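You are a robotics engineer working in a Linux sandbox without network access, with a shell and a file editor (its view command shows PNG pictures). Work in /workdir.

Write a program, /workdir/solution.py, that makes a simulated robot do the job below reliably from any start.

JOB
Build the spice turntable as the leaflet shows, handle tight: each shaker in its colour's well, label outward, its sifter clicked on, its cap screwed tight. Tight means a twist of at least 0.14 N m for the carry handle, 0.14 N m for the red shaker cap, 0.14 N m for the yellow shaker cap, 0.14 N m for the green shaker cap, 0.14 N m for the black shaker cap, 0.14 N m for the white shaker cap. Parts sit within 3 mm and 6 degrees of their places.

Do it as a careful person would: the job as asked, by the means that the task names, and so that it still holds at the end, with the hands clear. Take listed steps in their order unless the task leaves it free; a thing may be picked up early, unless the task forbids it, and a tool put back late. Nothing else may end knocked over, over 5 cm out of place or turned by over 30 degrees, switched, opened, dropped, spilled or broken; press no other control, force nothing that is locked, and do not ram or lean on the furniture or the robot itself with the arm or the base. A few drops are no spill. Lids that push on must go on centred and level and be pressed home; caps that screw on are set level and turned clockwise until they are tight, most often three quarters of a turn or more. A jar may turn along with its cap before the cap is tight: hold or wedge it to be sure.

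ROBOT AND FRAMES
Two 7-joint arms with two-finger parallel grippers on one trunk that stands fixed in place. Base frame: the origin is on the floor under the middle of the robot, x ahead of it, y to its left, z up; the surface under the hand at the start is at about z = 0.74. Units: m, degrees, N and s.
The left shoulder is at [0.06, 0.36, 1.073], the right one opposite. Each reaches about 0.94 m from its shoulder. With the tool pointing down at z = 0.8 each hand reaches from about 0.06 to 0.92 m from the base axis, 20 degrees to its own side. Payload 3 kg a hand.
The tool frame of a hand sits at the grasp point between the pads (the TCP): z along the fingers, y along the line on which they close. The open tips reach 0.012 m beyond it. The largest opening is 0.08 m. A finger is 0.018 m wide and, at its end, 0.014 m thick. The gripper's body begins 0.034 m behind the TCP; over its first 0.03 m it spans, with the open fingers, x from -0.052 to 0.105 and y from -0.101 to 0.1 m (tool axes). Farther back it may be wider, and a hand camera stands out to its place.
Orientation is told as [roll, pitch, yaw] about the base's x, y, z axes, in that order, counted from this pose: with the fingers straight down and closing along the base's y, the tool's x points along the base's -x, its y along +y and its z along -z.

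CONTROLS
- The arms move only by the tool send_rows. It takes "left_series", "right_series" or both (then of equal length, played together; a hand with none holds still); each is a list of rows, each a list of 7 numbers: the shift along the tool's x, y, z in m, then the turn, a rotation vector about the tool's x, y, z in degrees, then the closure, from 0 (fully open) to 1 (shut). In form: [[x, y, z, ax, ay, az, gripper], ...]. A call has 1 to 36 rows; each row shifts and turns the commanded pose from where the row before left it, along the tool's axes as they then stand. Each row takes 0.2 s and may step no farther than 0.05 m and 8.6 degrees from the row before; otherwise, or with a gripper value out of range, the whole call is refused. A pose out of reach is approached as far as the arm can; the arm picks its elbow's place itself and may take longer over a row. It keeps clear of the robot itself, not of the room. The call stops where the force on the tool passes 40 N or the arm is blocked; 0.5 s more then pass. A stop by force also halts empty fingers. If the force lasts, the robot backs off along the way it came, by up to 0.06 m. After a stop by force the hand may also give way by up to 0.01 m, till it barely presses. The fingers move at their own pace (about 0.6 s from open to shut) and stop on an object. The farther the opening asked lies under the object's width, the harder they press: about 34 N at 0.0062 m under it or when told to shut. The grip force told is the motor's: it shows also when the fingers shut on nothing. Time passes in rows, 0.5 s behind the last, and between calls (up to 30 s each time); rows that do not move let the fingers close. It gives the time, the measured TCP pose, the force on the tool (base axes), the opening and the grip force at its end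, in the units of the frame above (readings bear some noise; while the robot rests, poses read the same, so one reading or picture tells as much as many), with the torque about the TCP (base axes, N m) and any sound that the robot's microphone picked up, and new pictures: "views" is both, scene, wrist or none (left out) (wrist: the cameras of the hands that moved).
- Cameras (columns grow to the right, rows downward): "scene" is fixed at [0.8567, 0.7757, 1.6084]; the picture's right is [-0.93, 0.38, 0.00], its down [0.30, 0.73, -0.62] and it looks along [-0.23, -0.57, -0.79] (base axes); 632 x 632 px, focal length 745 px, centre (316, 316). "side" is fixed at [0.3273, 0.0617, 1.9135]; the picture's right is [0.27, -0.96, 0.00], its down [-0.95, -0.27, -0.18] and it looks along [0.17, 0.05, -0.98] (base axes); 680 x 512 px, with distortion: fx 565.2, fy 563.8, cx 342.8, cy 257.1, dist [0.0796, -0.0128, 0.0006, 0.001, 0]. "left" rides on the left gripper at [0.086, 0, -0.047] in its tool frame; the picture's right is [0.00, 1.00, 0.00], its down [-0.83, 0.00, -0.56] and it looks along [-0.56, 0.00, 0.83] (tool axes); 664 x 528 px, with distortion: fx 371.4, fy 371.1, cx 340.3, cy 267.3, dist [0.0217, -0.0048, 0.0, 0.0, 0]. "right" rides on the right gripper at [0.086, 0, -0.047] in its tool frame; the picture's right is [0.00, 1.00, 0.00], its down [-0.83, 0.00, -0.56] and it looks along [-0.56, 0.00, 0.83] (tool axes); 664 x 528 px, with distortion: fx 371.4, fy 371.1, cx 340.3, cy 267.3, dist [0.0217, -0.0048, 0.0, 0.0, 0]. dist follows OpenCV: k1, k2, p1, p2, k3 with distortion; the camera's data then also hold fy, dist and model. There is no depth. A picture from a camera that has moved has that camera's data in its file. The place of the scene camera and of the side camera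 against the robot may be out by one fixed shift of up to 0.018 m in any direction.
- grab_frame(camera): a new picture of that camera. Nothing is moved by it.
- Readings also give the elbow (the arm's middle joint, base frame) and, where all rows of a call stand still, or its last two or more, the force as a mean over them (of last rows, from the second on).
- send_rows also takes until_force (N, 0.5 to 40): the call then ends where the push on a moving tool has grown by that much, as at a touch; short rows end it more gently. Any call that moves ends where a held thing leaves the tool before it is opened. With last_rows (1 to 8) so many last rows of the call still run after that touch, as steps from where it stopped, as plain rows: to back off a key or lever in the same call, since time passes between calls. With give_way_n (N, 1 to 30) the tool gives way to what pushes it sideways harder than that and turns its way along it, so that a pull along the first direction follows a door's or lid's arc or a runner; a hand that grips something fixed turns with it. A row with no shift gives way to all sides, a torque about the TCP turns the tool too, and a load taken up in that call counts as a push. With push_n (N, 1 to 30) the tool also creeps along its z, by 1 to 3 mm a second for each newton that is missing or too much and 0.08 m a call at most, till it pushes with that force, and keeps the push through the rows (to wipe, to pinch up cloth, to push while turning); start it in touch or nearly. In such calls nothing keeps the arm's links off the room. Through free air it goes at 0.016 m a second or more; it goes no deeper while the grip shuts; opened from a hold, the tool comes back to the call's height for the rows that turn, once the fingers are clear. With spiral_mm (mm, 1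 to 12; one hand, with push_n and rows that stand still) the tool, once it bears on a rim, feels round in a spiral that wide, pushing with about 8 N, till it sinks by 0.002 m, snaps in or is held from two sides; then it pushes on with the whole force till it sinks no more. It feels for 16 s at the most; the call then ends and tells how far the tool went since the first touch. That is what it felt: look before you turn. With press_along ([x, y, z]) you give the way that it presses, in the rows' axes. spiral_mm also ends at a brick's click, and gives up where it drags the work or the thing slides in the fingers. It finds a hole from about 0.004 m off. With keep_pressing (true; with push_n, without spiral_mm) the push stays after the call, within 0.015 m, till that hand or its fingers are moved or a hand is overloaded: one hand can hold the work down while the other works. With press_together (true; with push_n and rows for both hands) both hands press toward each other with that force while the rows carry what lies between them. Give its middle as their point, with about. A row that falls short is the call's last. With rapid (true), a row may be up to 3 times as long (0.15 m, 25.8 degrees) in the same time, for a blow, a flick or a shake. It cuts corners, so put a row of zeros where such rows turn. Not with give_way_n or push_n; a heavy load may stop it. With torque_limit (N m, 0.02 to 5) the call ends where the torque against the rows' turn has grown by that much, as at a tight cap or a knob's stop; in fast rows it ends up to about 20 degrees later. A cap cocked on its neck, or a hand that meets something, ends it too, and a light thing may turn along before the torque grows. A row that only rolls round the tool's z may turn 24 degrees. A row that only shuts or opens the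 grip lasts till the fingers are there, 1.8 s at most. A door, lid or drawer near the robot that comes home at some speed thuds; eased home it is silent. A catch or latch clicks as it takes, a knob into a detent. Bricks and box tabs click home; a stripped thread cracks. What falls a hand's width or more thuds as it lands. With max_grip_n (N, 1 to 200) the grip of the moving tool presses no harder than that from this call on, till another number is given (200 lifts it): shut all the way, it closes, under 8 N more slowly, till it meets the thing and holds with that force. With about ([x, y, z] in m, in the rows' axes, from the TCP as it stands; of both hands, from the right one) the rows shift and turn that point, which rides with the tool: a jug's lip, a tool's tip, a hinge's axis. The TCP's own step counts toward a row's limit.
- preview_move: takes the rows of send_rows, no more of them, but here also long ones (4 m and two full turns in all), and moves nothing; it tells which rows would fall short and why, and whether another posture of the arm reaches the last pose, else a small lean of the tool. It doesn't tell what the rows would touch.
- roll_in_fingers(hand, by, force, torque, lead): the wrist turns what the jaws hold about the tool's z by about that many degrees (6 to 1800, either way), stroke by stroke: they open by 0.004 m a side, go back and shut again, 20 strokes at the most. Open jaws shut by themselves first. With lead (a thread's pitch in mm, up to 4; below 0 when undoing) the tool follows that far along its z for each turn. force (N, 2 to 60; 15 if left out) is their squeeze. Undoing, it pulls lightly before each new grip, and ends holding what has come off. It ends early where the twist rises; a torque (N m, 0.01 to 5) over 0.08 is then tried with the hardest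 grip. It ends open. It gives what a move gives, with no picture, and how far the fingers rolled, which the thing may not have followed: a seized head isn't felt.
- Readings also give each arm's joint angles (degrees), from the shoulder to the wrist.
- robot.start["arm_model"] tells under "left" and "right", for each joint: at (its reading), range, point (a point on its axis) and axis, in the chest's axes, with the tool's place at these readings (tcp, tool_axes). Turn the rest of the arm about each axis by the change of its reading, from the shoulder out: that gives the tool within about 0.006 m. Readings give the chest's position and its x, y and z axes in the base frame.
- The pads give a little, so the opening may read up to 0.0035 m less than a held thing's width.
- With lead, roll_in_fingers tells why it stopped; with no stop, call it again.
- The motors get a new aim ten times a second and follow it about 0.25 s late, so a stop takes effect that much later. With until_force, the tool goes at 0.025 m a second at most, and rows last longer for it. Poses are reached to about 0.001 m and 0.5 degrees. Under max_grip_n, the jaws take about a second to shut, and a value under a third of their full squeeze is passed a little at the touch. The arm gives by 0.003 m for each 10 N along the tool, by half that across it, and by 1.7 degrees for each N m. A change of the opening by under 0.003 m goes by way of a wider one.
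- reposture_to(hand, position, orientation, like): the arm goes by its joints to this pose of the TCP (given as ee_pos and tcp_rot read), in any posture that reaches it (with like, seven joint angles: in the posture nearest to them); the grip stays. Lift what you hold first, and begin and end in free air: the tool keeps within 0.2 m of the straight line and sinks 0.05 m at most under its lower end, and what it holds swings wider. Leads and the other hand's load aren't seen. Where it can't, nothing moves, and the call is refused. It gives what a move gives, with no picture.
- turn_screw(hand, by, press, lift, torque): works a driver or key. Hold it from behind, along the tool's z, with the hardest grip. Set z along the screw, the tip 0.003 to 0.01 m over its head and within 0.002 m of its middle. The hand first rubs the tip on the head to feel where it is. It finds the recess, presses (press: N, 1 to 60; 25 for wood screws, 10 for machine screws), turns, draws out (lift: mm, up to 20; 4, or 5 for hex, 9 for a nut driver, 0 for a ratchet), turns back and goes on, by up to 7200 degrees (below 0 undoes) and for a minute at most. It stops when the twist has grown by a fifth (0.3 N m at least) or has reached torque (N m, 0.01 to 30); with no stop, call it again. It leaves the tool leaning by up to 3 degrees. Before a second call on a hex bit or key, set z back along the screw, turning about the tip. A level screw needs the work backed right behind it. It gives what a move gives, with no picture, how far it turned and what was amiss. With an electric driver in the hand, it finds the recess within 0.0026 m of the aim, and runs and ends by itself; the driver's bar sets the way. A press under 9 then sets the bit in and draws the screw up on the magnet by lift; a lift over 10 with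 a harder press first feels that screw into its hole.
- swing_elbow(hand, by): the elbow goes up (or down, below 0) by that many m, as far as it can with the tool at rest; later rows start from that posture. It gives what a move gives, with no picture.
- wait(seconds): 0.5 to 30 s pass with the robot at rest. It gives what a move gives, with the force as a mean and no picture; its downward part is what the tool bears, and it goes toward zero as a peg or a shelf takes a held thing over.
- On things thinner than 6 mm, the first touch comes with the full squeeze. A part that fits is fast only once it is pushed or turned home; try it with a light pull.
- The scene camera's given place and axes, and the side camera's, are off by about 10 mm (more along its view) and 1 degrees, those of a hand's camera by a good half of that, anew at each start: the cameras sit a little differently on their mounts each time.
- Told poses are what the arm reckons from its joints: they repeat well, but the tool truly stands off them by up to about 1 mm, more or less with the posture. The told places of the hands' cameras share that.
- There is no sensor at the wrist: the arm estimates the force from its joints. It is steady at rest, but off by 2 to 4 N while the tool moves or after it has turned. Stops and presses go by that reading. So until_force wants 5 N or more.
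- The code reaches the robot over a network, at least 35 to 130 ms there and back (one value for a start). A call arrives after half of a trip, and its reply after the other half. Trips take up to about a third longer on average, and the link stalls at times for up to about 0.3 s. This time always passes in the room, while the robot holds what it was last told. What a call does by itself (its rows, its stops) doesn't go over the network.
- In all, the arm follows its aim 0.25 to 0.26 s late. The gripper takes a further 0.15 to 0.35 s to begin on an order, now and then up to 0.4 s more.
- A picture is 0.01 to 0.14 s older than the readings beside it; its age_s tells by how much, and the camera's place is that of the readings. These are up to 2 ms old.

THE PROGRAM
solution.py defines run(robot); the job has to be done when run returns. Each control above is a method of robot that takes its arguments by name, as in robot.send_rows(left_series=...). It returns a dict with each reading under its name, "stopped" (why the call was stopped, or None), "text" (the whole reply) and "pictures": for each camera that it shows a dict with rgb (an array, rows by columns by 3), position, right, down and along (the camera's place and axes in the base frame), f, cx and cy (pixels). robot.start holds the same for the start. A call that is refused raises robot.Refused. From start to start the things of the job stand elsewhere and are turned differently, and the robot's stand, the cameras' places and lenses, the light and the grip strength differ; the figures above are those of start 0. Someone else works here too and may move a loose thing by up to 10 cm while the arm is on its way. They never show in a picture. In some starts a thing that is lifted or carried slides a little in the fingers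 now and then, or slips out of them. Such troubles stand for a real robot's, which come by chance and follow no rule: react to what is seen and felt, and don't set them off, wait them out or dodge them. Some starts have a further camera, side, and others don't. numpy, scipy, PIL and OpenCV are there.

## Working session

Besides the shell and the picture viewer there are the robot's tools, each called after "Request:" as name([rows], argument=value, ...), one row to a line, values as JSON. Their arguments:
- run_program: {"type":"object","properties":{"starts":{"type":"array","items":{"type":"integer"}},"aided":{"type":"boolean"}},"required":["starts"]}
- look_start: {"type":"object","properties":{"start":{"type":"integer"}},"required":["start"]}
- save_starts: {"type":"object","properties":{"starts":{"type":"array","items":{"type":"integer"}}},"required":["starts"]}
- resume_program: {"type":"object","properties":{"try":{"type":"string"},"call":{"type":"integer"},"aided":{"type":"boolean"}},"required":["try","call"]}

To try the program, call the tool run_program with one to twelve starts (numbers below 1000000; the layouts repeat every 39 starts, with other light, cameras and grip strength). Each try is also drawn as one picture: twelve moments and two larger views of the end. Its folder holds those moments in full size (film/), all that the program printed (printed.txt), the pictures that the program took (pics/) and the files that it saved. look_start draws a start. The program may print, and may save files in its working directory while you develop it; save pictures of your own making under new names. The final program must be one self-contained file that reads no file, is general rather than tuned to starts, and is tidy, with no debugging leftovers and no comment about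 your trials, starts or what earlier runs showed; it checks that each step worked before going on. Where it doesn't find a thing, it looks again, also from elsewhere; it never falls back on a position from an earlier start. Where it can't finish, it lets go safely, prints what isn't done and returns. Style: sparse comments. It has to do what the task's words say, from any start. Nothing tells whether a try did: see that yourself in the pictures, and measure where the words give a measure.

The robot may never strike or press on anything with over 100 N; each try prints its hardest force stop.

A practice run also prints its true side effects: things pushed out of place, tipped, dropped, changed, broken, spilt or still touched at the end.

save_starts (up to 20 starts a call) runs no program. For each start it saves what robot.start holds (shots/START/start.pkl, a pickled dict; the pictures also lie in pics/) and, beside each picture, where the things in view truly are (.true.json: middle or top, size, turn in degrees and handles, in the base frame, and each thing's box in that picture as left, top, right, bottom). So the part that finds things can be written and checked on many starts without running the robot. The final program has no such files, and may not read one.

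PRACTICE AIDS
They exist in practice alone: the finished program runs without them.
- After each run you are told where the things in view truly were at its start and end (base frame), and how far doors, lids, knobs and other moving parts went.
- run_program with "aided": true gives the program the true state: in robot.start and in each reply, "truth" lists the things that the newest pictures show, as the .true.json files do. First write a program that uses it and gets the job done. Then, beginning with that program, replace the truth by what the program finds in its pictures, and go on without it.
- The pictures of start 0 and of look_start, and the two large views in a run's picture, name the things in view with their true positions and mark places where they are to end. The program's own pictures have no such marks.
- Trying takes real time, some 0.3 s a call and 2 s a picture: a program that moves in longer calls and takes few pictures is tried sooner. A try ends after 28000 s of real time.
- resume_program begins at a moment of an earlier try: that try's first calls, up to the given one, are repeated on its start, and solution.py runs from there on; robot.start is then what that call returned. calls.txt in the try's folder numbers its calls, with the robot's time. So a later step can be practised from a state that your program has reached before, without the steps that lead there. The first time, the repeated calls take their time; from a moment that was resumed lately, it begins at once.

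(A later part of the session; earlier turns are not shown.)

```bash
cd /workdir; cat src/h_work.py; cat src/z_debug.py
```

```text
# ---------------------------------------------------------------- looking and handling

# camera places over the left half of the table: x, y, the tool's yaw and pitch
SURVEY = ((0.47, 0.54, 0, 30), (0.47, 0.32, 0, 30), (0.47, 0.10, 0, 30), (0.61, 0.10, 0, 14), (0.62, 0.32, 0, 14),
          (0.62, 0.54, 0, 14), (0.75, 0.48, 75, 26), (0.78, 0.26, 75, 26), (0.76, 0.04, 75, 26))
TABLE_PATCH = (0.24, -0.62), (1.02, 0.8)
MEETING = np.array([0.5, 0.0, TABLE + 0.33])


class Worker:
    """Looks at things, takes them up and sets them down."""

    def __init__(self, robot):
        self.robot, self.scene = robot, Scene()
        self.hands = [Hand(robot, "left"), Hand(robot, "right")]
        self.main = self.hands[0]
        self.mounted, self.done = [], ["foot"]

    def loose(self):
        return self.scene.others("board", "leaflet", "foot", *self.mounted)

    def make_way(self, hand):
        for other in self.hands:
            if other is not hand and apart(other.pose.p, other.rest.p) > 0.02:
                self.travel(other, other.rest)

    def obstacles(self, hand):
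        things = [thing for thing in self.scene.others() if thing is not hand.load]
        return things, hand.hold.out(hand.load.shape.skin) + Z * hand.sag if hand.load else None

    def untwist(self, hand):
        """Brings the elbow back up once it has wandered."""
        if abs(hand.joints[2]) > 45 + (180 - hand.aim.tilt) / 2:
            log("  untwist", hand.name, hand.joints.round())  #D
            high = within_reach(hand, hand.aim.at_height(max(hand.aim.p[2], TABLE + 0.3)), 0.05)
            hand.send(*route(hand, hand.aim, high, *self.obstacles(hand)))
            with suppress(self.robot.Refused):
                hand.reposture(hand.aim)
            log("   now", hand.joints.round())  #D

    def can_follow(self, hand, *path):
        if path[-1] is not hand.rest:
            self.make_way(hand)
        self.untwist(hand)
        return hand.can_follow(*path)

    def travel(self, hand, goal, opening=None):
        self.untwist(hand)
        path = route(hand, hand.aim, goal, *self.obstacles(hand))
        if not self.can_follow(hand, *path):
            raise OutOfReach(f"the {hand.name} hand cannot get there")
        if opening is not None and abs(opening - hand.opening) > 0.001:
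            path.insert(max(len(path) - 1, 1), opening)
        hand.move(*path)

    def look_from(self, hand, tools, count):
        """Views from the first of the tool poses that the hand can take."""
        views = []
        for tool in tools:
            if len(views) < count and hand.reaches(tool) and room(hand, tool, hand.width, *self.obstacles(hand)) > 0.01:
                with suppress(OutOfReach):
                    self.travel(hand, tool)
                    views.append(hand.look())
        return views

    def sweep(self, shift=(0.0, 0.0, 0.0)):
        views = []
        for hand in sorted(self.hands, key=lambda hand: hand is self.main):
            tools = [hand.viewpoint(np.add((x, y * hand.side, TABLE + 0.36), shift), yaw * hand.side, pitch, 0.0)
                     for x, y, yaw, pitch in SURVEY]
            views += self.look_from(hand, tools, len(tools))
        return views

    def circle(self, hand, point, count, distance=0.26):
        """Views of a point from several sides."""
        sides = ((0, 5), (60, 25), (-60, 25), (-120, 10), (120, 10), (0, -12), (40, -10), (-40, -10), (-165, 35))
        ahead = heading(point - hand.shoulder)
        return self.look_from(hand, [hand.viewpoint(point, ahead + yaw * hand.side, pitch, distance)
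                                     for yaw, pitch in sides], count)

    def survey(self):
        for hand in self.hands:
            hand.mount, hand.cast = Pose(), np.zeros(3)
            self.travel(hand, hand.rest, FULL_OPENING)
        views = self.sweep()
        feet = [fit(foot, views, LEVEL, reaches=(12, 8, 6))
                for foot in Relief(views, *TABLE_PATCH).candidates("foot", stances("foot"), 4)]
        ring = toward(np.arange(0, 360, 10.0)) * 0.045 + Z * 0.018
        foot = min(feet, key=lambda foot: np.abs(paint(foot.pose.out(ring), views)[:2]).sum(), default=None)
        if foot is None:
            raise Trouble("the foot is not to be seen")
        helper, self.main = sorted(self.hands, key=lambda hand: -apart(hand.shoulder, foot.pose.p))
        for hand, height, way in ((helper, 0.15, 1), (self.main, 0.24, 1), (self.main, 0.115, -1)):
            over = foot.pose.p - 0.04 * toward(heading(foot.pose.p - hand.shoulder))
            tool = within_reach(hand, Pose(at(over, TABLE + height), tool_axes(hand.easy_yaw(over))), 0.006)
            views += self.look_from(hand, [tool.spun(way * swivel) for swivel in (135, 45, -45, -135)], 4)
        if calibrate(self.hands, views, foot) < 300:
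            raise Trouble("the cameras' views do not agree")
        for hand in self.hands:
            hand.cast = paint(foot.pose.out(ring), [view for view in views if view.hand is hand]) * (1, 1, 0)
            log("mount", mm(hand.mount.p), Rotation.from_matrix(hand.mount.R).as_rotvec(degrees=True).round(2), len(views))  #D
        relief = Relief(views, *TABLE_PATCH)
        self.scene = Scene()
        self.scene.find_furniture(views, relief)
        sightings = self.scene.find(relief, thorough=False)
        if min(refit(self.scene["foot"], some, LEVEL).certainty for some in (views[:12], views[-3:])) < 0.6:
            raise Trouble("the foot was moved while it was measured")
        if not self.look_into(sightings):
            self.search()
        for thing in self.scene.others(): report("found", thing)  #D
        for thing in self.scene.others():
            if thing.kind == "shaker":
                self.read_label(thing, views)

    def relief_round(self, place, half_width, distance):
        hand = min(self.hands, key=lambda hand: apart(hand.shoulder, place) - 0.1 * (hand is self.main))
        return Relief(self.circle(hand, place, 4, distance), place[:2] - half_width, place[:2] + half_width)

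    def search(self, near=None):
        """Looks for what is missing or has moved: near a place first, then all over the table."""
        if near is not None and self.review(self.relief_round(at(near, TABLE), 0.22, 0.33)):
            return
        for shift in ((-0.03, 0.04, -0.03), (-0.07, -0.05, 0.03)):
            if self.review(Relief(self.sweep(shift), *TABLE_PATCH)):
                return

    def review(self, relief):
        """Finds the parts that are missing or no longer in their places, and tells whether all are known now."""
        scene, views = self.scene, relief.views
        for thing in self.loose():
            others = scene.others(thing.name)
            in_sight = sum(view.shows(thing.skin[::9] + Z * 0.001, others).mean() > 0.8 for view in views) > 1
            if in_sight and fit(Thing(thing.kind, thing.pose), views, (1,) * 6, others, (3, 2, 2)).certainty < 0.75:
                del scene.things[thing.name]
        missing = scene.missing(); log("review", missing)  #D
        sightings = scene.find(relief)
        for name in set(missing) - set(scene.missing()): report("refound", scene[name])  #D
        return self.look_into(sightings)

    def look_into(self, sightings):
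        """Takes a close look at what may be missing parts, and tells whether all parts are known now."""
        scene, in_vain = self.scene, []
        for thing in sightings:
            missing = scene.missing(thing.kind)
            if (missing and len(in_vain) < 3 and scene.has_room_for(thing)
                    and all(apart(thing.middle, place) > 0.06 for place in in_vain)):
                report("look into", thing)  #D
                scene.find(self.relief_round(thing.middle, thing.shape.radius + 0.09, 0.26), [thing.kind])
                for name in set(missing) - set(scene.missing()): report("refound", scene[name])  #D
                if scene.missing(thing.kind) == missing:
                    in_vain.append(thing.middle)
        return not scene.missing()

    def read_label(self, shaker, views):
        """Turns the shaker's frame so that x points out through its label, if the views tell where that is."""
        prints = print_on_faces(shaker, views, self.scene.others(shaker.name))
        ranked = np.sort(np.nan_to_num(prints))
        log("label", shaker.name, prints.round(2))  #D
        if ranked[-1] > 0.09 + ranked[-2]:
            side = np.nanargmax(prints)
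        elif ranked[-1] < 0.03 and np.isnan(prints).sum() == 1:
            side = np.isnan(prints).argmax()
        else:
            return
        shaker.pose, shaker.labelled = shaker.pose @ Pose(R=turn(Z * 90 * side)), True

    def find_label(self, shaker):
        hand, views = self.main, []
        tools = [hand.viewpoint(shaker.middle, shaker.pose.yaw + side, -8, 0.2) for side in range(0, 360, 45)]
        tools = tools[1::4] + tools[3::4] + tools[::2]
        for tool in tools:
            fresh = self.look_from(hand, [tool], 1)
            if fresh:
                views += fresh
                self.confirm(shaker, views)
                self.read_label(shaker, views)
            if shaker.labelled:
                break
        return shaker.labelled

    def confirm(self, thing, views):
        """Measures a loose thing anew, and searches for it if it is no longer there."""
        slack = (3, 3, 0.1, 0.01, 0.01, 3) if thing.pose.tilt < 3 else (3, 3, 0.3, 2, 2, 3)
        seen = refit(thing, views, slack, self.scene.others(thing.name))
        log("  confirm", thing.name, mm(seen.middle - thing.middle), round(seen.match, 2), len(views))  #D
        if seen.match < 0.33 or apart(seen.middle, thing.middle) > 0.006:
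            self.lose(thing)
        thing.pose, thing.match = seen.pose, seen.match

    def lose(self, thing, why="was not where it should be"):
        del self.scene.things[thing.name]
        self.search(thing.middle)
        raise Trouble(f"the {thing.name} {why}")

    def steep_view(self, hand, tool, rise):
        """A view from nearly above what lies under the tool pose."""
        back, aside = (unit(tool.R[:, i] * (1, 1, 0)) for i in (0, 1))
        shifts = ((-0.05, 0), (-0.03, 0.035), (-0.03, -0.035), (0, 0.045), (0, -0.045), (0.02, 0.03), (0.02, -0.03))
        return self.look_from(hand, [tool.shifted(back * x + aside * y + Z * z)
                                     for z in (rise, rise + 0.04) for x, y in shifts], 1)

    def pick(self, thing, grasp):
        hand, tool, opening = grasp
        grip, before = GRIPS[thing.kind], thing.pose
        clear = thing.skin[:, 2].max() - tool.p[2] + 0.018
        log("pick", thing.name, hand.name, "tool", tool.p.round(3), "swivel", round(hand.swivel(tool)), "lean", lean_of(-tool.axis).round(), "open", round(opening, 3))  #D
        thing.misses.append(tool.R)
        views = self.steep_view(hand, tool, clear + 0.06)
        if views:
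            self.confirm(thing, views)
        self.travel(hand, backed_off(tool, clear + 0.015), opening)
        views.append(hand.look())
        self.confirm(thing, views[-1:])
        self.confirm(thing, views)
        fallen = thing.kind == "shaker" and thing.pose.tilt > 60
        if fallen and turn_to_neck(thing, views, self.scene.others(thing.name)):
            raise Trouble(f"the {thing.name} lies the other way round")
        thing.inverted = thing.kind in ("cap", "sifter") and thing.pose.tilt < 60 and shows_hollow(thing, views)
        report(f"  seen {thing.inverted}", thing)  #D
        if thing.kind == "shaker":
            tool = thing.pose @ before.inverse() @ tool
        else:
            tool = tool.shifted(thing.pose.out(Z * grip.pinch) - before.out(Z * grip.pinch))
        hand.move(backed_off(tool, clear))
        hand.reach_down(tool, thing)
        hand.take(thing, thing.pose)
        thing.misses.pop()
        hand.first_sight = sight_of_load(hand.look(), thing.kind, hand.hold, 0 if thing.shape.period else 0.65)
        hand.send(within_reach(hand, hand.aim.shifted(Z * 0.04)), step=0.015)

    def check_hold(self, hand, view):
        """Measures how far the load has slid in the fingers since they shut, and tells whether that worked."""
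        thing, (first, quality) = hand.load, hand.first_sight
        hold, match = sight_of_load(view, thing.kind, first, 0.75 * quality)
        log("  hold", thing.name, mm(first.p - hand.hold.p), mm(hold.p - first.p), Rotation.from_matrix(hold.R @ first.R.T).as_rotvec(degrees=True).round(1), round(quality, 2), round(match, 2), "true-seen", truth_in(thing, view.tool, hold), "SLID" * int(np.linalg.norm(hold.p - first.p) > 0.0015))  #D
        if hand.sag or match < 0.6 * quality:
            hand.sag = SAG
            return False
        if thing.kind != "shaker":
            hand.hold = hold
        elif np.linalg.norm(hold.p - first.p) > 0.0015:
            hand.hold, hand.first_sight = hold @ first.inverse() @ hand.hold, (hold, match)
        view.load = Thing(thing.kind, view.tool @ hand.hold)
        return True

    def parking(self, hand, thing, hold, upright, drop):
        """Tool poses that leave the held thing on a free spot, upright or as it lay, falling by drop at most."""
        R, things = np.eye(3) if upright else thing.pose.R, self.scene.others(thing.name)
        lying = abs(R[2, 2]) < 0.5
        if lying:
            R = min((tipped(0, 90, roll - heading(hold.R[1])) for roll in (-90, 90)), key=lambda R: R[2] @ hold.R[2])
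        tool = rested(thing.kind, R, Z, 0.0) @ hold.inverse()
        tips = fingers(width_of(thing) + 0.01).skin
        fall = max(0.0, 0.001 - tool.out(tips)[:, 2].min(), 0.0075 - tool.out(GRIPPER_SKIN)[:, 2].min())
        spots = free_spots(self.scene, thing, {hand, self.main}, thing.shape.radius + 0.035 * lying)
        for spot in islice(spots, 12 if fall <= drop else 0):
            seats = [rested(thing.kind, turn(Z * yaw) @ R, spot, spot[2] + fall) for yaw in range(0, 360, 15)]
            crosswise = [seat for seat in seats if abs(seat.axis @ toward(heading(spot - self.main.shoulder))) < 0.5]
            yield from islice(deliveries(hand, thing, hold, crosswise, things), 2)

    def set_down(self, hand):
        thing = hand.load
        self.check_hold(hand, hand.look())
        tools = (tool for upright in (True, False) for tool in self.parking(hand, thing, hand.hold, upright, 0.012))
        tools = (tool for tool in tools if self.can_follow(hand, above(hand, hand.aim), above(hand, tool), tool))
        tool = next(tools, thing.pose.shifted(Z * 0.003) @ hand.hold.inverse())
        log("set down", thing.name, tool.p.round(3), "swivel", round(hand.swivel(tool)), "lean", lean_of(-tool.axis).round())  #D
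        self.travel(hand, within_reach(hand, tool.shifted(Z * 0.1)))
        blocked = not hand.send(tool.shifted(Z * (0.025 + hand.sag)), step=0.01, until_force=15)
        if blocked or hand.land(tool) > 0.007 + hand.sag:
            self.scene.taken.append(tool.p)
            hand.sag = SAG
            raise Trouble(f"something is in the way under the {thing.name}")
        log("  landed", mm(hand.pose.p - tool.p))  #D
        thing.labelled &= not hand.sag and width_of(thing) < 0.046
        pose = tool @ hand.hold
        floor = TABLE if self.scene.off_board(tool.p).any() else BOARD
        thing.pose = rested(thing.kind, pose.R, pose.out(Z * thing.shape.height / 2), floor)
        self.let_go(hand, thing)

    def release(self, hand, thing):
        """Opens the fingers. A ribbed part may cling to a pad: then they shut and open again."""
        grip = GRIPS[thing.kind]

        def off_centre(pose):
            return hand.pose.into(pose.out(Z * grip.pinch))[1]

        for again in range(4):
            if again:
                hand.shut(10)
            if not hand.opening:
                hand.open(hand.width + 0.013)
            if thing.kind not in ("cap", "sifter"):
                return
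            gap = (hand.width - grip.width) / 2
            guesses = [thing.pose.shifted(hand.pose.R[:, 1] * (y - off_centre(thing.pose))) for y in (-gap, 0, gap)]
            seen = refit(thing, [hand.look()], (2, 2, 0.5, 0.02, 0.02, 2), guesses=guesses)
            log("  let go", mm(hand.pose.into(seen.pose.out(Z * grip.pinch))), round(seen.match, 2), truth_in(thing, hand.pose, hand.pose.inverse() @ seen.pose), "CLINGS" * again)  #D
            if abs(off_centre(seen.pose)) < gap - 0.0015:
                return

    def let_go(self, hand, thing):
        self.release(hand, thing)
        hand.send(backed_off(hand.aim, 0.05), step=0.025)

    def way_aside(self, thing, upright=True):
        """A grasp with which the thing can be brought to a free spot."""
        failed = []
        for grasp in islice(grasps(thing, self.hands, self.scene.others(thing.name), 76 if upright else 130), 300):
            hand, tool = grasp.hand, grasp.tool
            if any(other is hand and np.trace(R.T @ tool.R) > 2.999 for other, R in failed):
                continue
            way = above(hand, tool), tool, above(hand, tool)
            ends = list(islice(self.parking(hand, thing, tool.inverse() @ thing.pose, upright, 0.002), 4))
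            if not ends:
                continue
            if self.can_follow(hand, *way) and any(hand.can_follow(*way, above(hand, end), end) for end in ends):
                return grasp
            failed.append((hand, tool.R))
        return None

    def move_aside(self, thing):
        """Moves the thing, or else a neighbour that is in the way, to a free spot within the main hand's reach."""
        def hindrance(other):
            freed = next(grasps(thing, self.hands, self.scene.others(thing.name, other.name), 130), None)
            return freed is None, apart(other.middle, thing.middle)

        def candidates():
            yield thing
            yield from sorted((other for other in self.loose()
                               if other is not thing and apart(other.middle, thing.middle) < 0.17), key=hindrance)

        for moved in candidates():
            grasp = self.way_aside(moved) or moved.pose.tilt > 3 and self.way_aside(moved, upright=False)
            if grasp:
                self.pick(moved, grasp)
                return self.set_down(self.pass_over(grasp.hand) if moved.inverted else grasp.hand)
        self.lose(thing, "cannot be taken hold of")

    def pass_over(self, giver):
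        """Turns a part over by passing it to the other hand, and returns that hand."""
        thing, grip = giver.load, GRIPS[giver.load.kind]
        taker = next(hand for hand in self.hands if hand is not giver)
        facing = {hand: turn(-X * 90 * hand.side) @ tool_axes(-40 - 45 * hand.side) for hand in self.hands}
        self.travel(giver, giver.ready)
        giver.reposture(Pose(MEETING, facing[giver]))
        log("giver", giver.joints.round(), giver.pose.p, giver.width)  #D
        if not (giver.holds and self.check_hold(giver, giver.look())):
            raise Trouble(f"the {thing.name} does not sit well in the fingers")
        pose = giver.pose @ giver.hold @ Pose(Z * thing.shape.height, DOWN)
        tool = Pose(pose.out(Z * (grip.pinch + grip.depth)), facing[taker])
        taker.reposture(tool @ Pose(-Z * 0.12))
        taker.send(grip.width + 0.024, tool @ Pose(-Z * 0.04), step=0.03)
        if not taker.send(tool, step=0.008):
            raise Trouble("the hands cannot meet")
        log("taker", taker.joints.round(), mm(taker.pose.p - tool.p))  #D
        taker.take(thing, pose)
        giver.open(grip.width + 0.024)
        thing.inverted = not thing.inverted
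        giver.draw_back(giver.rest)
        taker.draw_back(taker.ready)
        taker.first_sight = sight_of_load(taker.look(), thing.kind, taker.hold, 0.8)
        return taker




import pickle, time, os
DBG = []
_D = dict(truth={}, calls=0, t=0.0, t0=time.time(), cpu=0)
np.set_printoptions(suppress=True, linewidth=200)
_N = {'turntable foot':'foot','bearing ring':'ring','turntable deck':'deck','chili shaker':'red shaker','mustard shaker':'yellow shaker','dill shaker':'green shaker','pepper shaker':'black shaker','garlic shaker':'white shaker','carry handle':'handle'}
class Logged:
    def __init__(s, r): s.r = r; s.start = r.start; s.Refused = r.Refused
    def __getattr__(s, n):
        def f(**k):
            _D['calls'] += 1; r = getattr(s.r, n)(**k); _D['t'] = r.get('time_s', _D['t'])
            if n == 'preview_move' and 'every row is in reach' not in r['text']: log('   preview', r['text'][:150].replace('\n', ' '))
            h = [l for l in r['text'].split('\n') if 'heard' in l and 'snap' not in l]
            if h: log('   HEARD', h)
            _D['truth'].update({_N.get(t['name'], t['name'].replace('shaker cap', 'cap')): t for t in r.get('truth', [])})
            return r
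        return f
def mm(v): return '[' + ' '.join('%.1f' % (x * 1000) for x in v) + ']'
def log(*a):
    with open('log.txt', 'a') as f: print('%d %.0f' % (_D['calls'], _D['t']), *a, file=f)
    if a[0] == 'END': print('sim', _D['t'], 'real', round(time.time() - _D['t0']), 'cpu', round(time.process_time()), 'calls', _D['calls'])
def keep(reply, hand):
    with open('views.pkl', 'ab') as f: pickle.dump(dict(call=_D['calls'], hand=hand.name, tool=(hand.pose.p, hand.pose.R), width=hand.width, load=hand.load and (hand.load.name, hand.hold.p, hand.hold.R), truth=dict(_D['truth']), pic={k: v for k, v in reply['pictures'][hand.name].items() if k != 'rgb'}), f)
def report(tag, k):
    t = _D['truth'].get(k.name)
    log(tag, k.name, k.middle.round(3), 'tilt %.0f match %.2f' % (k.pose.tilt, k.match), *(('err', mm(k.middle - t['centre']), 'tilt', t['tilt'], 'dyaw %.0f' % (wrap(k.pose.yaw - t['yaw'] + 90) * (k.shape.period > 0))) if t else ()))
def truth_in(k, tool, hold):
    t = _D['truth'].get(k.name)
    return t and (mm(tool.into(np.array(t['centre'])) - hold.out(Z * k.shape.height / 2)), t['tilt'])
def truth_of(k):
    T = _D['truth']; t = T.get(k.name); s = T.get(f'{k.colour} shaker')
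    return t and (t['centre'], t['yaw'], t['tilt'], s and s['yaw'], T['deck']['yaw']) or ''
def heard(hand): return [l for l in hand.text.split('\n') if 'heard' in l]
def checkpoint(b):
    st = dict(things={n: (k.kind, k.colour, k.pose.p, k.pose.R, k.labelled) for n, k in b.scene.things.items()}, mounted=list(b.mounted), done=list(b.done), hands=[(h.mount.p, h.mount.R, h.cast) for h in b.hands], main=b.hands.index(b.main), calls=_D['calls'])
    pickle.dump(st, open('state_%d.pkl' % _D['calls'], 'wb')); log('checkpoint')
def final_look(b):
    b.travel(b.main, b.main.aim.shifted(Z * .01), FULL_OPENING); vs = b.circle(b.main, b.scene['deck'].middle + Z * .03, 3, .27)
    cv2.imwrite('final.jpg', np.hstack([(v.tone[20:420, 120:560, ::-1] / 128 - 25).clip(0, 255).astype(np.uint8) for v in vs]))
def restore(b):
    if not RESUME: return False
    st = pickle.load(open(RESUME, 'rb')); _D['calls'] = st['calls']; b.mounted = st['mounted']; b.done = st.get('done') or ['foot'] + b.mounted; b.main = b.hands[st['main']]
    for n, (kind, c, p, R, l) in st['things'].items(): b.scene.things[n] = Thing(kind, Pose(p, R), c); b.scene[n].labelled = l
    for h, (p, R, c) in zip(b.hands, st['hands']): h.mount = Pose(p, R); h.cast = c
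    return True
```

```bash
cd /workdir; cat src/f_hand.py src/g_plan.py
```

```text
# ---------------------------------------------------------------- the hands

# width between the pads, height of the pinch on the part, its depth beyond the TCP, squeeze
Grip = namedtuple("Grip", "width pinch depth force")
GRIPS = {
    "ring": Grip(0.056, 0.005, 0.0085, 25),
    "deck": Grip(0.028, 0.020, 0.003, 200),
    "shaker": Grip(0.042, 0.054, 0.002, 30),
    "sifter": Grip(0.034, 0.005, 0.0083, 20),
    "cap": Grip(0.042, 0.010, 0.005, 20),
    "handle": Grip(0.032, 0.099, 0.001, 200),
}
FULL_OPENING = 0.08
TIP = 0.012
# how far a part can slide down in the fingers without falling
SAG = 0.035
# how far the wrist goes from the shoulder with ease
REACH = 0.704
LENS = np.array([0.086, 0.0, -0.047])
GAZE = np.array([-0.562, 0.0, 0.827])
GRIPPER = Shape(Solid((20, 101), -60, -34), Solid((32, 103), -105, -60), Solid(48, -280, -105), Solid(88, -165, -120),
                *(Solid(half, low, high, place=Pose(X * x / 1000)) for x, half, low, high in
                  ((-36, (16, 28), -115, -45), (50, (20, 12), -120, -55), (88, (18, 18), -80, -34))))
GRIPPER_SKIN = np.vstack([body.skin(0.011 if body.place.p[2] > -0.1 else 0.025) for body in GRIPPER.bodies])


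def width_of(thing, tool=None):
    """The width between the tool's pads, or between level ones; a fallen shaker may offer them two of its edges."""
    if thing.kind == "shaker" and thing.pose.tilt > 30:
        closing = tool.R[:, 1] if tool else unit(lean_of(thing.pose.axis))
        return 0.009 + 0.033 * np.abs(closing @ thing.pose.R).sum()
    return GRIPS[thing.kind].width


class Hand:
    """One arm, moved through tool poses; it keeps track of the commanded pose."""

    def __init__(self, robot, name):
        self.robot, self.name = robot, name
        self.side = 1 if name == "left" else -1
        self.shoulder = np.add(robot.start["chest position"], [0.06, 0.36 * self.side, 0.0])
        self.snapped = False
        self.note(robot.start)
        self.aim, self.readings, self.opening = self.pose, 1, self.width
        self.mount, self.cast = Pose(), np.zeros(3)
        self.load, self.hold, self.first_sight = None, None, None
        self.held_width, self.sag = 0.0, 0.0
        self.ready = Pose((0.5, 0.25 * self.side, TABLE + 0.33), tool_axes(-45.0 * self.side))
        self.rest = Pose(self.shoulder + (0.3, 0.2 * self.side, -0.02), tool_axes(20.0 * self.side))

    def note(self, reply):
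        def read(key):
            return np.array(reply[f"{self.name}_{key}"], float)
        axes = Rotation.from_euler("xyz", read("tcp_rot"), degrees=True).as_matrix()
        self.pose = Pose(read("ee_pos"), axes @ DOWN)
        self.force, self.torque, self.joints = read("wrist_force"), read("torque"), read("joint angles")
        self.width = float(read("gripper_width"))
        self.stopped = reply.get("stopped") or ""
        for sound in re.findall("snap|pop", " ".join(re.findall("heard.*", reply["text"]))):
            self.snapped = sound == "snap"

    @property
    def holds(self):
        return bool(self.load) and self.width > GRIPS[self.load.kind].width / 4

    def resync(self):
        self.aim, self.readings = self.pose, 1

    def swivel(self, pose):
        """The tool's yaw, counted from the middle of the last joint's range."""
        yaw = Pose(pose.p, pose.R @ DOWN).yaw
        return wrap(yaw - self.easy_yaw(pose.p))

    def easy_yaw(self, p):
        return heading(p - self.shoulder) - 45.0 * self.side

    def wrist(self, pose):
        flange = pose.p - 0.207 * pose.axis
        out = flange - self.shoulder
        return flange - 0.088 * unit(out - (out @ pose.axis) * pose.axis)

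    def spare_reach(self, pose):
        return REACH - np.linalg.norm(self.wrist(pose) - self.shoulder)

    def reaches(self, pose, spare=0.0, swivel=155):
        return (self.spare_reach(pose) > spare and apart(self.wrist(pose), self.shoulder) > 0.22
                and abs(self.swivel(pose)) < swivel and pose.p[1] * self.side > -0.3)

    def between(self, a, b, step, angle):
        """Poses from a to b, turning the way round that the last joint allows."""
        yaws = [self.swivel(e) + self.easy_yaw(e.p) for e in (a, b)]
        leans = [lean_of(-e.axis) for e in (a, b)]
        sweep = np.hypot(yaws[1] - yaws[0], np.linalg.norm(leans[1] - leans[0]))
        count = int(max(np.linalg.norm(b.p - a.p) / step, sweep / angle)) + 1
        while True:
            poses = [Pose(a.p + (b.p - a.p) * t,
                          turn(leans[0] + (leans[1] - leans[0]) * t)
                          @ tool_axes(yaws[0] + (yaws[1] - yaws[0]) * t))
                     for t in np.linspace(0, 1, count + 1)]
            least = min(np.trace(p.R.T @ q.R) for p, q in zip(poses, poses[1:]))
            if least >= 1 + 2 * np.cos(np.radians(angle)):
                return poses[1:]
            count += 1

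    def rows(self, path, step, angle):
        """Rows for a path of poses and finger openings."""
        rows, here, opening = [], self.aim, self.opening
        for stop in path:
            if isinstance(stop, Pose):
                poses = self.between(here, stop, step, angle)
            else:
                poses, opening = [here], stop
            for pose in poses:
                change = here.inverse() @ pose
                spin = Rotation.from_matrix(change.R).as_rotvec(degrees=True)
                closure = np.clip(1 - opening / FULL_OPENING, 0, 1)
                rows.append([round(float(v), 6) for v in (*change.p, *spin, closure)])
                here = pose
        return rows, here, opening

    def can_follow(self, *path):
        rows = self.rows(path, 0.2, 40.0)[0]
        try:
            reply = self.robot.preview_move(**{self.name + "_series": rows})
        except self.robot.Refused:
            return False
        return "every row is in reach" in reply["text"]

    def send(self, *path, step=0.045, angle=8.4, free=False, **options):
        """Runs the path, and tells whether it ran to its end."""
        rows, self.aim, self.opening = self.rows(path, step, angle)
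        for first in range(0, len(rows), 36):
            self.note(self.robot.send_rows(**{self.name + "_series": rows[first:first + 36]}, **options))
            if self.stopped:
                break
        miss = self.aim.inverse() @ self.pose
        spin = Rotation.from_matrix(miss.R).as_rotvec(degrees=True)
        astray = np.linalg.norm(miss.p) > 0.007 or np.linalg.norm(spin) > 3.5
        if self.stopped and "asked" not in self.stopped or not self.stopped and (astray or free and np.linalg.norm(miss.p) > 0.003): log("   stop", self.name, self.stopped[:120], mm(miss.p), spin.round(1), self.force)  #D
        if self.stopped or astray or free and np.linalg.norm(miss.p) > 0.002:
            self.resync()
        elif free:
            self.readings = min(self.readings + 1, 5)
            self.aim = self.aim @ Pose(miss.p / self.readings, turn(spin / self.readings))
        if self.load and (self.width < self.held_width - 0.005 or not self.holds):
            self.held_width, self.sag = self.width, SAG
            raise Trouble(f"the {self.load.name} slipped")
        return not (self.stopped or astray)

    def move(self, *path):
        pace = {} if self.load else {"step": 0.07, "angle": 18, "rapid": True}
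        if not self.send(*path, path[-1], free=True, **pace):
            raise Trouble(f"the {self.name} hand did not get where it should")

    def reposture(self, pose):
        """Goes to the pose by the joints, to end with the elbow up."""
        swing = heading(self.wrist(pose) - self.shoulder)
        like = np.array([-swing * self.side, 0, 0, 120, 0, 60, self.swivel(pose) * self.side - 45])
        angles = Rotation.from_matrix(pose.R @ DOWN).as_euler("xyz", degrees=True)
        self.note(self.robot.reposture_to(hand=self.name, position=pose.p.tolist(), orientation=angles.tolist(),
                                          like=like.tolist()))
        self.resync()

    def draw_back(self, pose):
        self.send(self.aim @ Pose(-Z * 0.12), step=0.03)
        self.reposture(pose)

    def feel(self, goal, force, slow=0.004):
        """Moves toward the goal, over the last stretch slowly, and tells whether something was met."""
        way = self.aim.p - goal.p
        near = goal.shifted(unit(way) * min(slow, np.linalg.norm(way)))
        self.send(near, *self.between(near, goal, 0.0015, 8), step=0.005, until_force=force)
        return bool(self.stopped)

    def press(self, depth):
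        """Presses down against the arm's give, and tells the height at which the tool was held up, if it was."""
        self.send(self.aim.shifted(-Z * depth), step=0.0015)
        height, given = self.pose.p[2], self.pose.p[2] - self.aim.p[2]
        log("   press", round(given * 1000, 1), self.force, self.snapped)  #D
        if given < 0.001:
            return None
        self.send(self.aim.at_height(height - 0.0003))
        return height

    def reach_down(self, goal, thing):
        """Lowers the open fingers round the thing."""
        while self.feel(goal, 9) and self.pose.p[2] > goal.p[2] + 0.0025:
            if self.press(0.002) is not None:
                raise Trouble(f"the fingers met something beside the {thing.name}")

    def land(self, goal):
        """Lowers the load toward the goal, and tells how far above it the load came to rest."""
        while self.aim.p[2] > goal.p[2] - 0.004:
            self.feel(goal.shifted(-Z * 0.004), 6, 0.007)
            height = self.press(0.0025)
            if height is not None:
                return height - goal.p[2]
        return self.pose.p[2] - goal.p[2]

    def shut(self, force):
        self.send(0.0, max_grip_n=force)
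        self.readings = 1

    def take(self, thing, pose):
        grip = GRIPS[thing.kind]
        self.shut(grip.force)
        log("  shut", self.width, self.force)  #D
        if not grip.width - 0.005 < self.width < width_of(thing, self.pose) + 0.003:
            raise Trouble(f"the fingers did not get hold of the {thing.name}")
        hold = self.pose.inverse() @ pose
        if thing.kind == "shaker" and self.width < grip.width + 0.002:
            hold = hold @ Pose(R=turn(Z * wrap(heading(hold.R[1]), 0, 90)))
        self.load, self.hold = thing, hold.shifted(-Y * hold.out(Z * grip.pinch)[1])
        self.held_width, self.sag, self.snapped = self.width, 0.0, False

    def open(self, opening):
        self.load = None
        self.send(self.width + 0.002, self.width + 0.006, opening)
        self.readings = 1

    def look(self):
        reply = self.robot.grab_frame(camera=self.name)
        keep(reply, self)  #D
        return View(reply["pictures"][self.name], self)

    def viewpoint(self, target, yaw, pitch, distance):
        R = tool_axes(yaw, pitch)
        return Pose(target - R @ (LENS + GAZE * distance), R)


# ---------------------------------------------------------------- planning

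Grasp = namedtuple("Grasp", "hand tool opening")


def room(hand, tool, opening, things, load=None):
    """The least gap between the arm, with its load, and the things or the table."""
    body, tips = tool.out(GRIPPER_SKIN), tool.out(fingers(round(opening, 3)).skin)
    wrist = hand.wrist(tool)
    forearm = wrist + np.outer((0, 0.05, 0.1, 0.15), unit(hand.shoulder + Z * 0.1 - wrist))
    low = tips if load is None else np.vstack([tips, tool.out(load)])
    gaps = [body[:, 2].min() - TABLE - 0.002, wrist[2] - TABLE - 0.085]
    if tips[:, 2].min() < TABLE + 0.0005:
        return -1.0
    for thing in things:
        if thing.kind == "board":
            gaps.append(thing.distance(body).min() - 0.002)
            gaps.append(thing.distance(tips[tips[:, 2] < BOARD + 0.0005]).min(initial=1.0))
        elif apart(thing.middle, tool.p) < thing.shape.radius + 0.33:
            top, near = thing.skin[:, 2].max() + 0.03, thing.shape.radius + thing.shape.height + 0.03
            for points, pad in ((body, 0.002), (low, 0.0), (forearm, 0.08)):
                points = points[(points[:, 2] < top + pad) & (np.abs(points - thing.middle).max(1) < near + pad)]
                if len(points):
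                    gaps.append(thing.distance(points).min() - pad)
    return min(gaps)


def backed_off(tool, distance):
    """The tool moved upward in the plane of its pads."""
    return tool.shifted(unit(Z - tool.R[2, 1] * tool.R[:, 1]) * distance)


def grasp_options(thing, hand, skew):
    """Tool poses at the thing that lie within skew degrees of its axis, each with a cost."""
    grip, axis = GRIPS[thing.kind], thing.pose.axis
    lying = thing.pose.tilt > 60
    arounds, nudges, strain = range(0, 360, 90 if thing.kind == "shaker" else 15), [(0, 0, 0), (0, 0, 1.5)], ()
    if skew > 30:
        strain = -0.014, 171
        nudges += [(0, 0, 3), (0, 0, 4.5), (0, 5, 0), (0, -5, 0), (0, 5, 3), (0, -5, 3)]
    if lying and thing.kind == "shaker":
        alongs, rolls = ((0, 6, -8), (0,)) if skew < 90 else ((0, 6, -8, -22, -36), (0, 7, -7, 14, -14))
        arounds, nudges = map(sum, product((0, 180), rolls)), list(product(alongs, [0], (0, 4, 8)))
    elif lying:
        nudges += [(0, 0, 6.5), (0, 0, 8.3)]
    for around in arounds:
        closing = thing.pose.R @ toward(around)
        if thing.pose.tilt > (30 if thing.shape.period else 3):
            closing = turn(axis * around) @ unit(lean_of(axis))
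        if abs(closing[2]) > (0.4 if thing.kind == "shaker" else 0.1 if lying else 0.33):
            continue
        down = unit(closing[2] * closing - Z)
        ways = [turn(closing * pitch) @ down for pitch in range(-55, 56, 5)]
        for way in [-axis] + [way for way in ways if np.cos(np.radians(skew)) <= -way @ axis < 0.9999]:
            off = np.degrees(np.arccos(np.clip(-way @ axis, -1, 1)))
            tool = Pose(thing.pose.out(Z * grip.pinch) - way * grip.depth, np.c_[np.cross(closing, way), closing, way])
            if way[2] < -0.55 and hand.reaches(tool, *strain):
                cost = abs(off - 50 * lying) / 10 + (6 + 14 * lying) * abs(closing[2]) + (hand.swivel(tool) / 130) ** 2
                cost += 1000 * max(-hand.spare_reach(tool), 0) + max(abs(hand.swivel(tool)) - 155, 0) / 2
                for missed in thing.misses:
                    cost += 2 * (abs(closing @ missed[:, 1]) > 0.9) + 3 * (np.trace(missed.T @ tool.R) > 2.8)
                for along, aside, up in nudges:
                    yield (cost + (abs(along) + abs(aside) + up) / (8 if lying else 2.5), hand,
                           tool.shifted((axis * along + tool.R[:, 0] * aside + Z * up) / 1000))


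def grasps(thing, hands, things, skew):
    """Grasps with room for the hand, the best first. In a tight place, one finger may push the thing to the middle."""
    pushable = skew > 30 and thing.kind in ("sifter", "cap") or skew > 90 and thing.pose.tilt > 60
    styles = [(0.005, 0)] if thing.kind == "deck" else [(0.008, 0), (0.003, 0)] + [(0.004, 1), (0.004, -1)] * pushable
    waiting = []
    options = sorted((option for hand in hands for option in grasp_options(thing, hand, skew)), key=itemgetter(0))
    for cost, hand, centred in options[:2500] + [(np.inf, None, None)]:
        waiting.sort(key=itemgetter(0))
        while waiting and waiting[0][0] <= cost:
            yield waiting.pop(0)[1]
        if hand is None or thing.distance(centred.out(GRIPPER_SKIN)).min() < 0.002:
            continue
        width = width_of(thing, centred)
        sweep = ((FULL_OPENING - width) / 2 - 0.004) * pushable
        for gap, side in styles:
            aside = side * sweep
            tool, opening = centred @ Pose(Y * aside), width + 2 * (gap + abs(aside))
            spare = room(hand, tool, opening, things)
            if spare > 0.001:
                spare = min(spare, room(hand, backed_off(tool, 0.03), opening, things))
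            if spare > 0.001:
                tight = max(0.012 - spare, 0) + 0.008 - gap + abs(aside) / 2
                waiting.append((cost + 300 * tight, Grasp(hand, tool, opening)))
            if not -0.005 - sweep < spare < 0.012:
                break


def deliveries(hand, thing, hold, seats, things, swivel=0.0):
    """Tool poses that bring the held thing to one of the seats, the best first."""
    def cost(tool):
        outward = abs(tool.axis @ toward(heading(tool.p - hand.shoulder)))
        return ((hand.swivel(tool) - swivel) / 130) ** 2 + 3 * outward ** 2

    tools = [seat @ hold.inverse() for seat in seats]
    for tool in sorted((tool for tool in tools if hand.reaches(tool)), key=cost):
        if room(hand, tool, width_of(thing) + 0.01, things) > 0.005:
            yield tool


def any_way_round(seat):
    return [seat.spun(angle) for angle in range(0, 360, 15)]


def free_spots(scene, thing, hands, radius):
    """Level places where the thing can be set down and taken up again, the best first."""
    board = scene["board"]
    spots = board.pose.out(np.array(list(product(np.arange(-0.29, 0.1, 0.02), np.arange(-0.38, 0.5, 0.02), [0]))))
    beyond = (np.abs(board.pose.into(spots)) - board.shape.solids[0].half)[:, :2].max(1)
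    spots[:, 2] = np.where(beyond > 0, TABLE, BOARD)
    gap = np.min([other.distance(spots + Z * 0.01) for other in scene.others("board", thing.name)], axis=0)
    gap = np.minimum(gap, np.linalg.norm((spots - scene["foot"].pose.p)[:, :2], axis=1) - 0.12) - radius
    cost = np.linalg.norm(spots - thing.pose.p, axis=1) / 15 - np.minimum(gap, 0.09)
    chosen = [thing.middle, *scene.taken]
    for i in np.argsort(cost):
        tools = [(hand, Pose(spots[i], tool_axes(hand.easy_yaw(spots[i])))) for hand in hands]
        if (gap[i] > 0.025 and abs(beyond[i]) > radius + 0.015 and all(apart(spots[i], spot) > 0.05 for spot in chosen)
                and all(hand.reaches(tool, 0.036) and apart(tool.p, hand.shoulder) > 0.36 for hand, tool in tools)):
            chosen.append(spots[i])
            yield spots[i]


def route(hand, start, goal, things, load=None):
    """A path over the top of the things."""
    def clear(path):
        poses = [pose for a, b in zip([start] + path, path) for pose in hand.between(a, b, 0.025, 14)]
        return all(room(hand, pose, hand.width, things, load) > needed for pose in poses)

    needed = min(0.015, *(room(hand, end, hand.width, things, load) - 0.002 for end in (start, goal)))
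    height = max(start.p[2], goal.p[2])
    lowest = np.vstack([GRIPPER_SKIN[::5], Z * 0.015] + ([] if load is None else [load]))
    hang = max(-(lowest @ pose.R[2]).min() for pose in [start] + hand.between(start, goal, 1.0, 20))
    safe = TABLE + 0.145 + hang if apart(start.p, goal.p) > 0.1 else 0.0
    if min(start.p[2], goal.p[2]) >= safe and clear([goal]):
        return [goal]
    for z in max(height, safe) + np.arange(0, 0.2, 0.025):
        path = [within_reach(hand, end.at_height(z)) for end in (start, goal) if z > end.p[2] + 0.001] + [goal]
        if clear(path):
            return path
    raise OutOfReach("there is no free way for the hand")


def above(hand, tool):
    return within_reach(hand, tool.at_height(TABLE + 0.21))


def within_reach(hand, tool, spare=0.0):
    for _ in range(60):
        if hand.spare_reach(tool) > spare:
            break
        tool = tool.shifted(-0.005 * toward(heading(tool.p - hand.shoulder)))
    return tool
```

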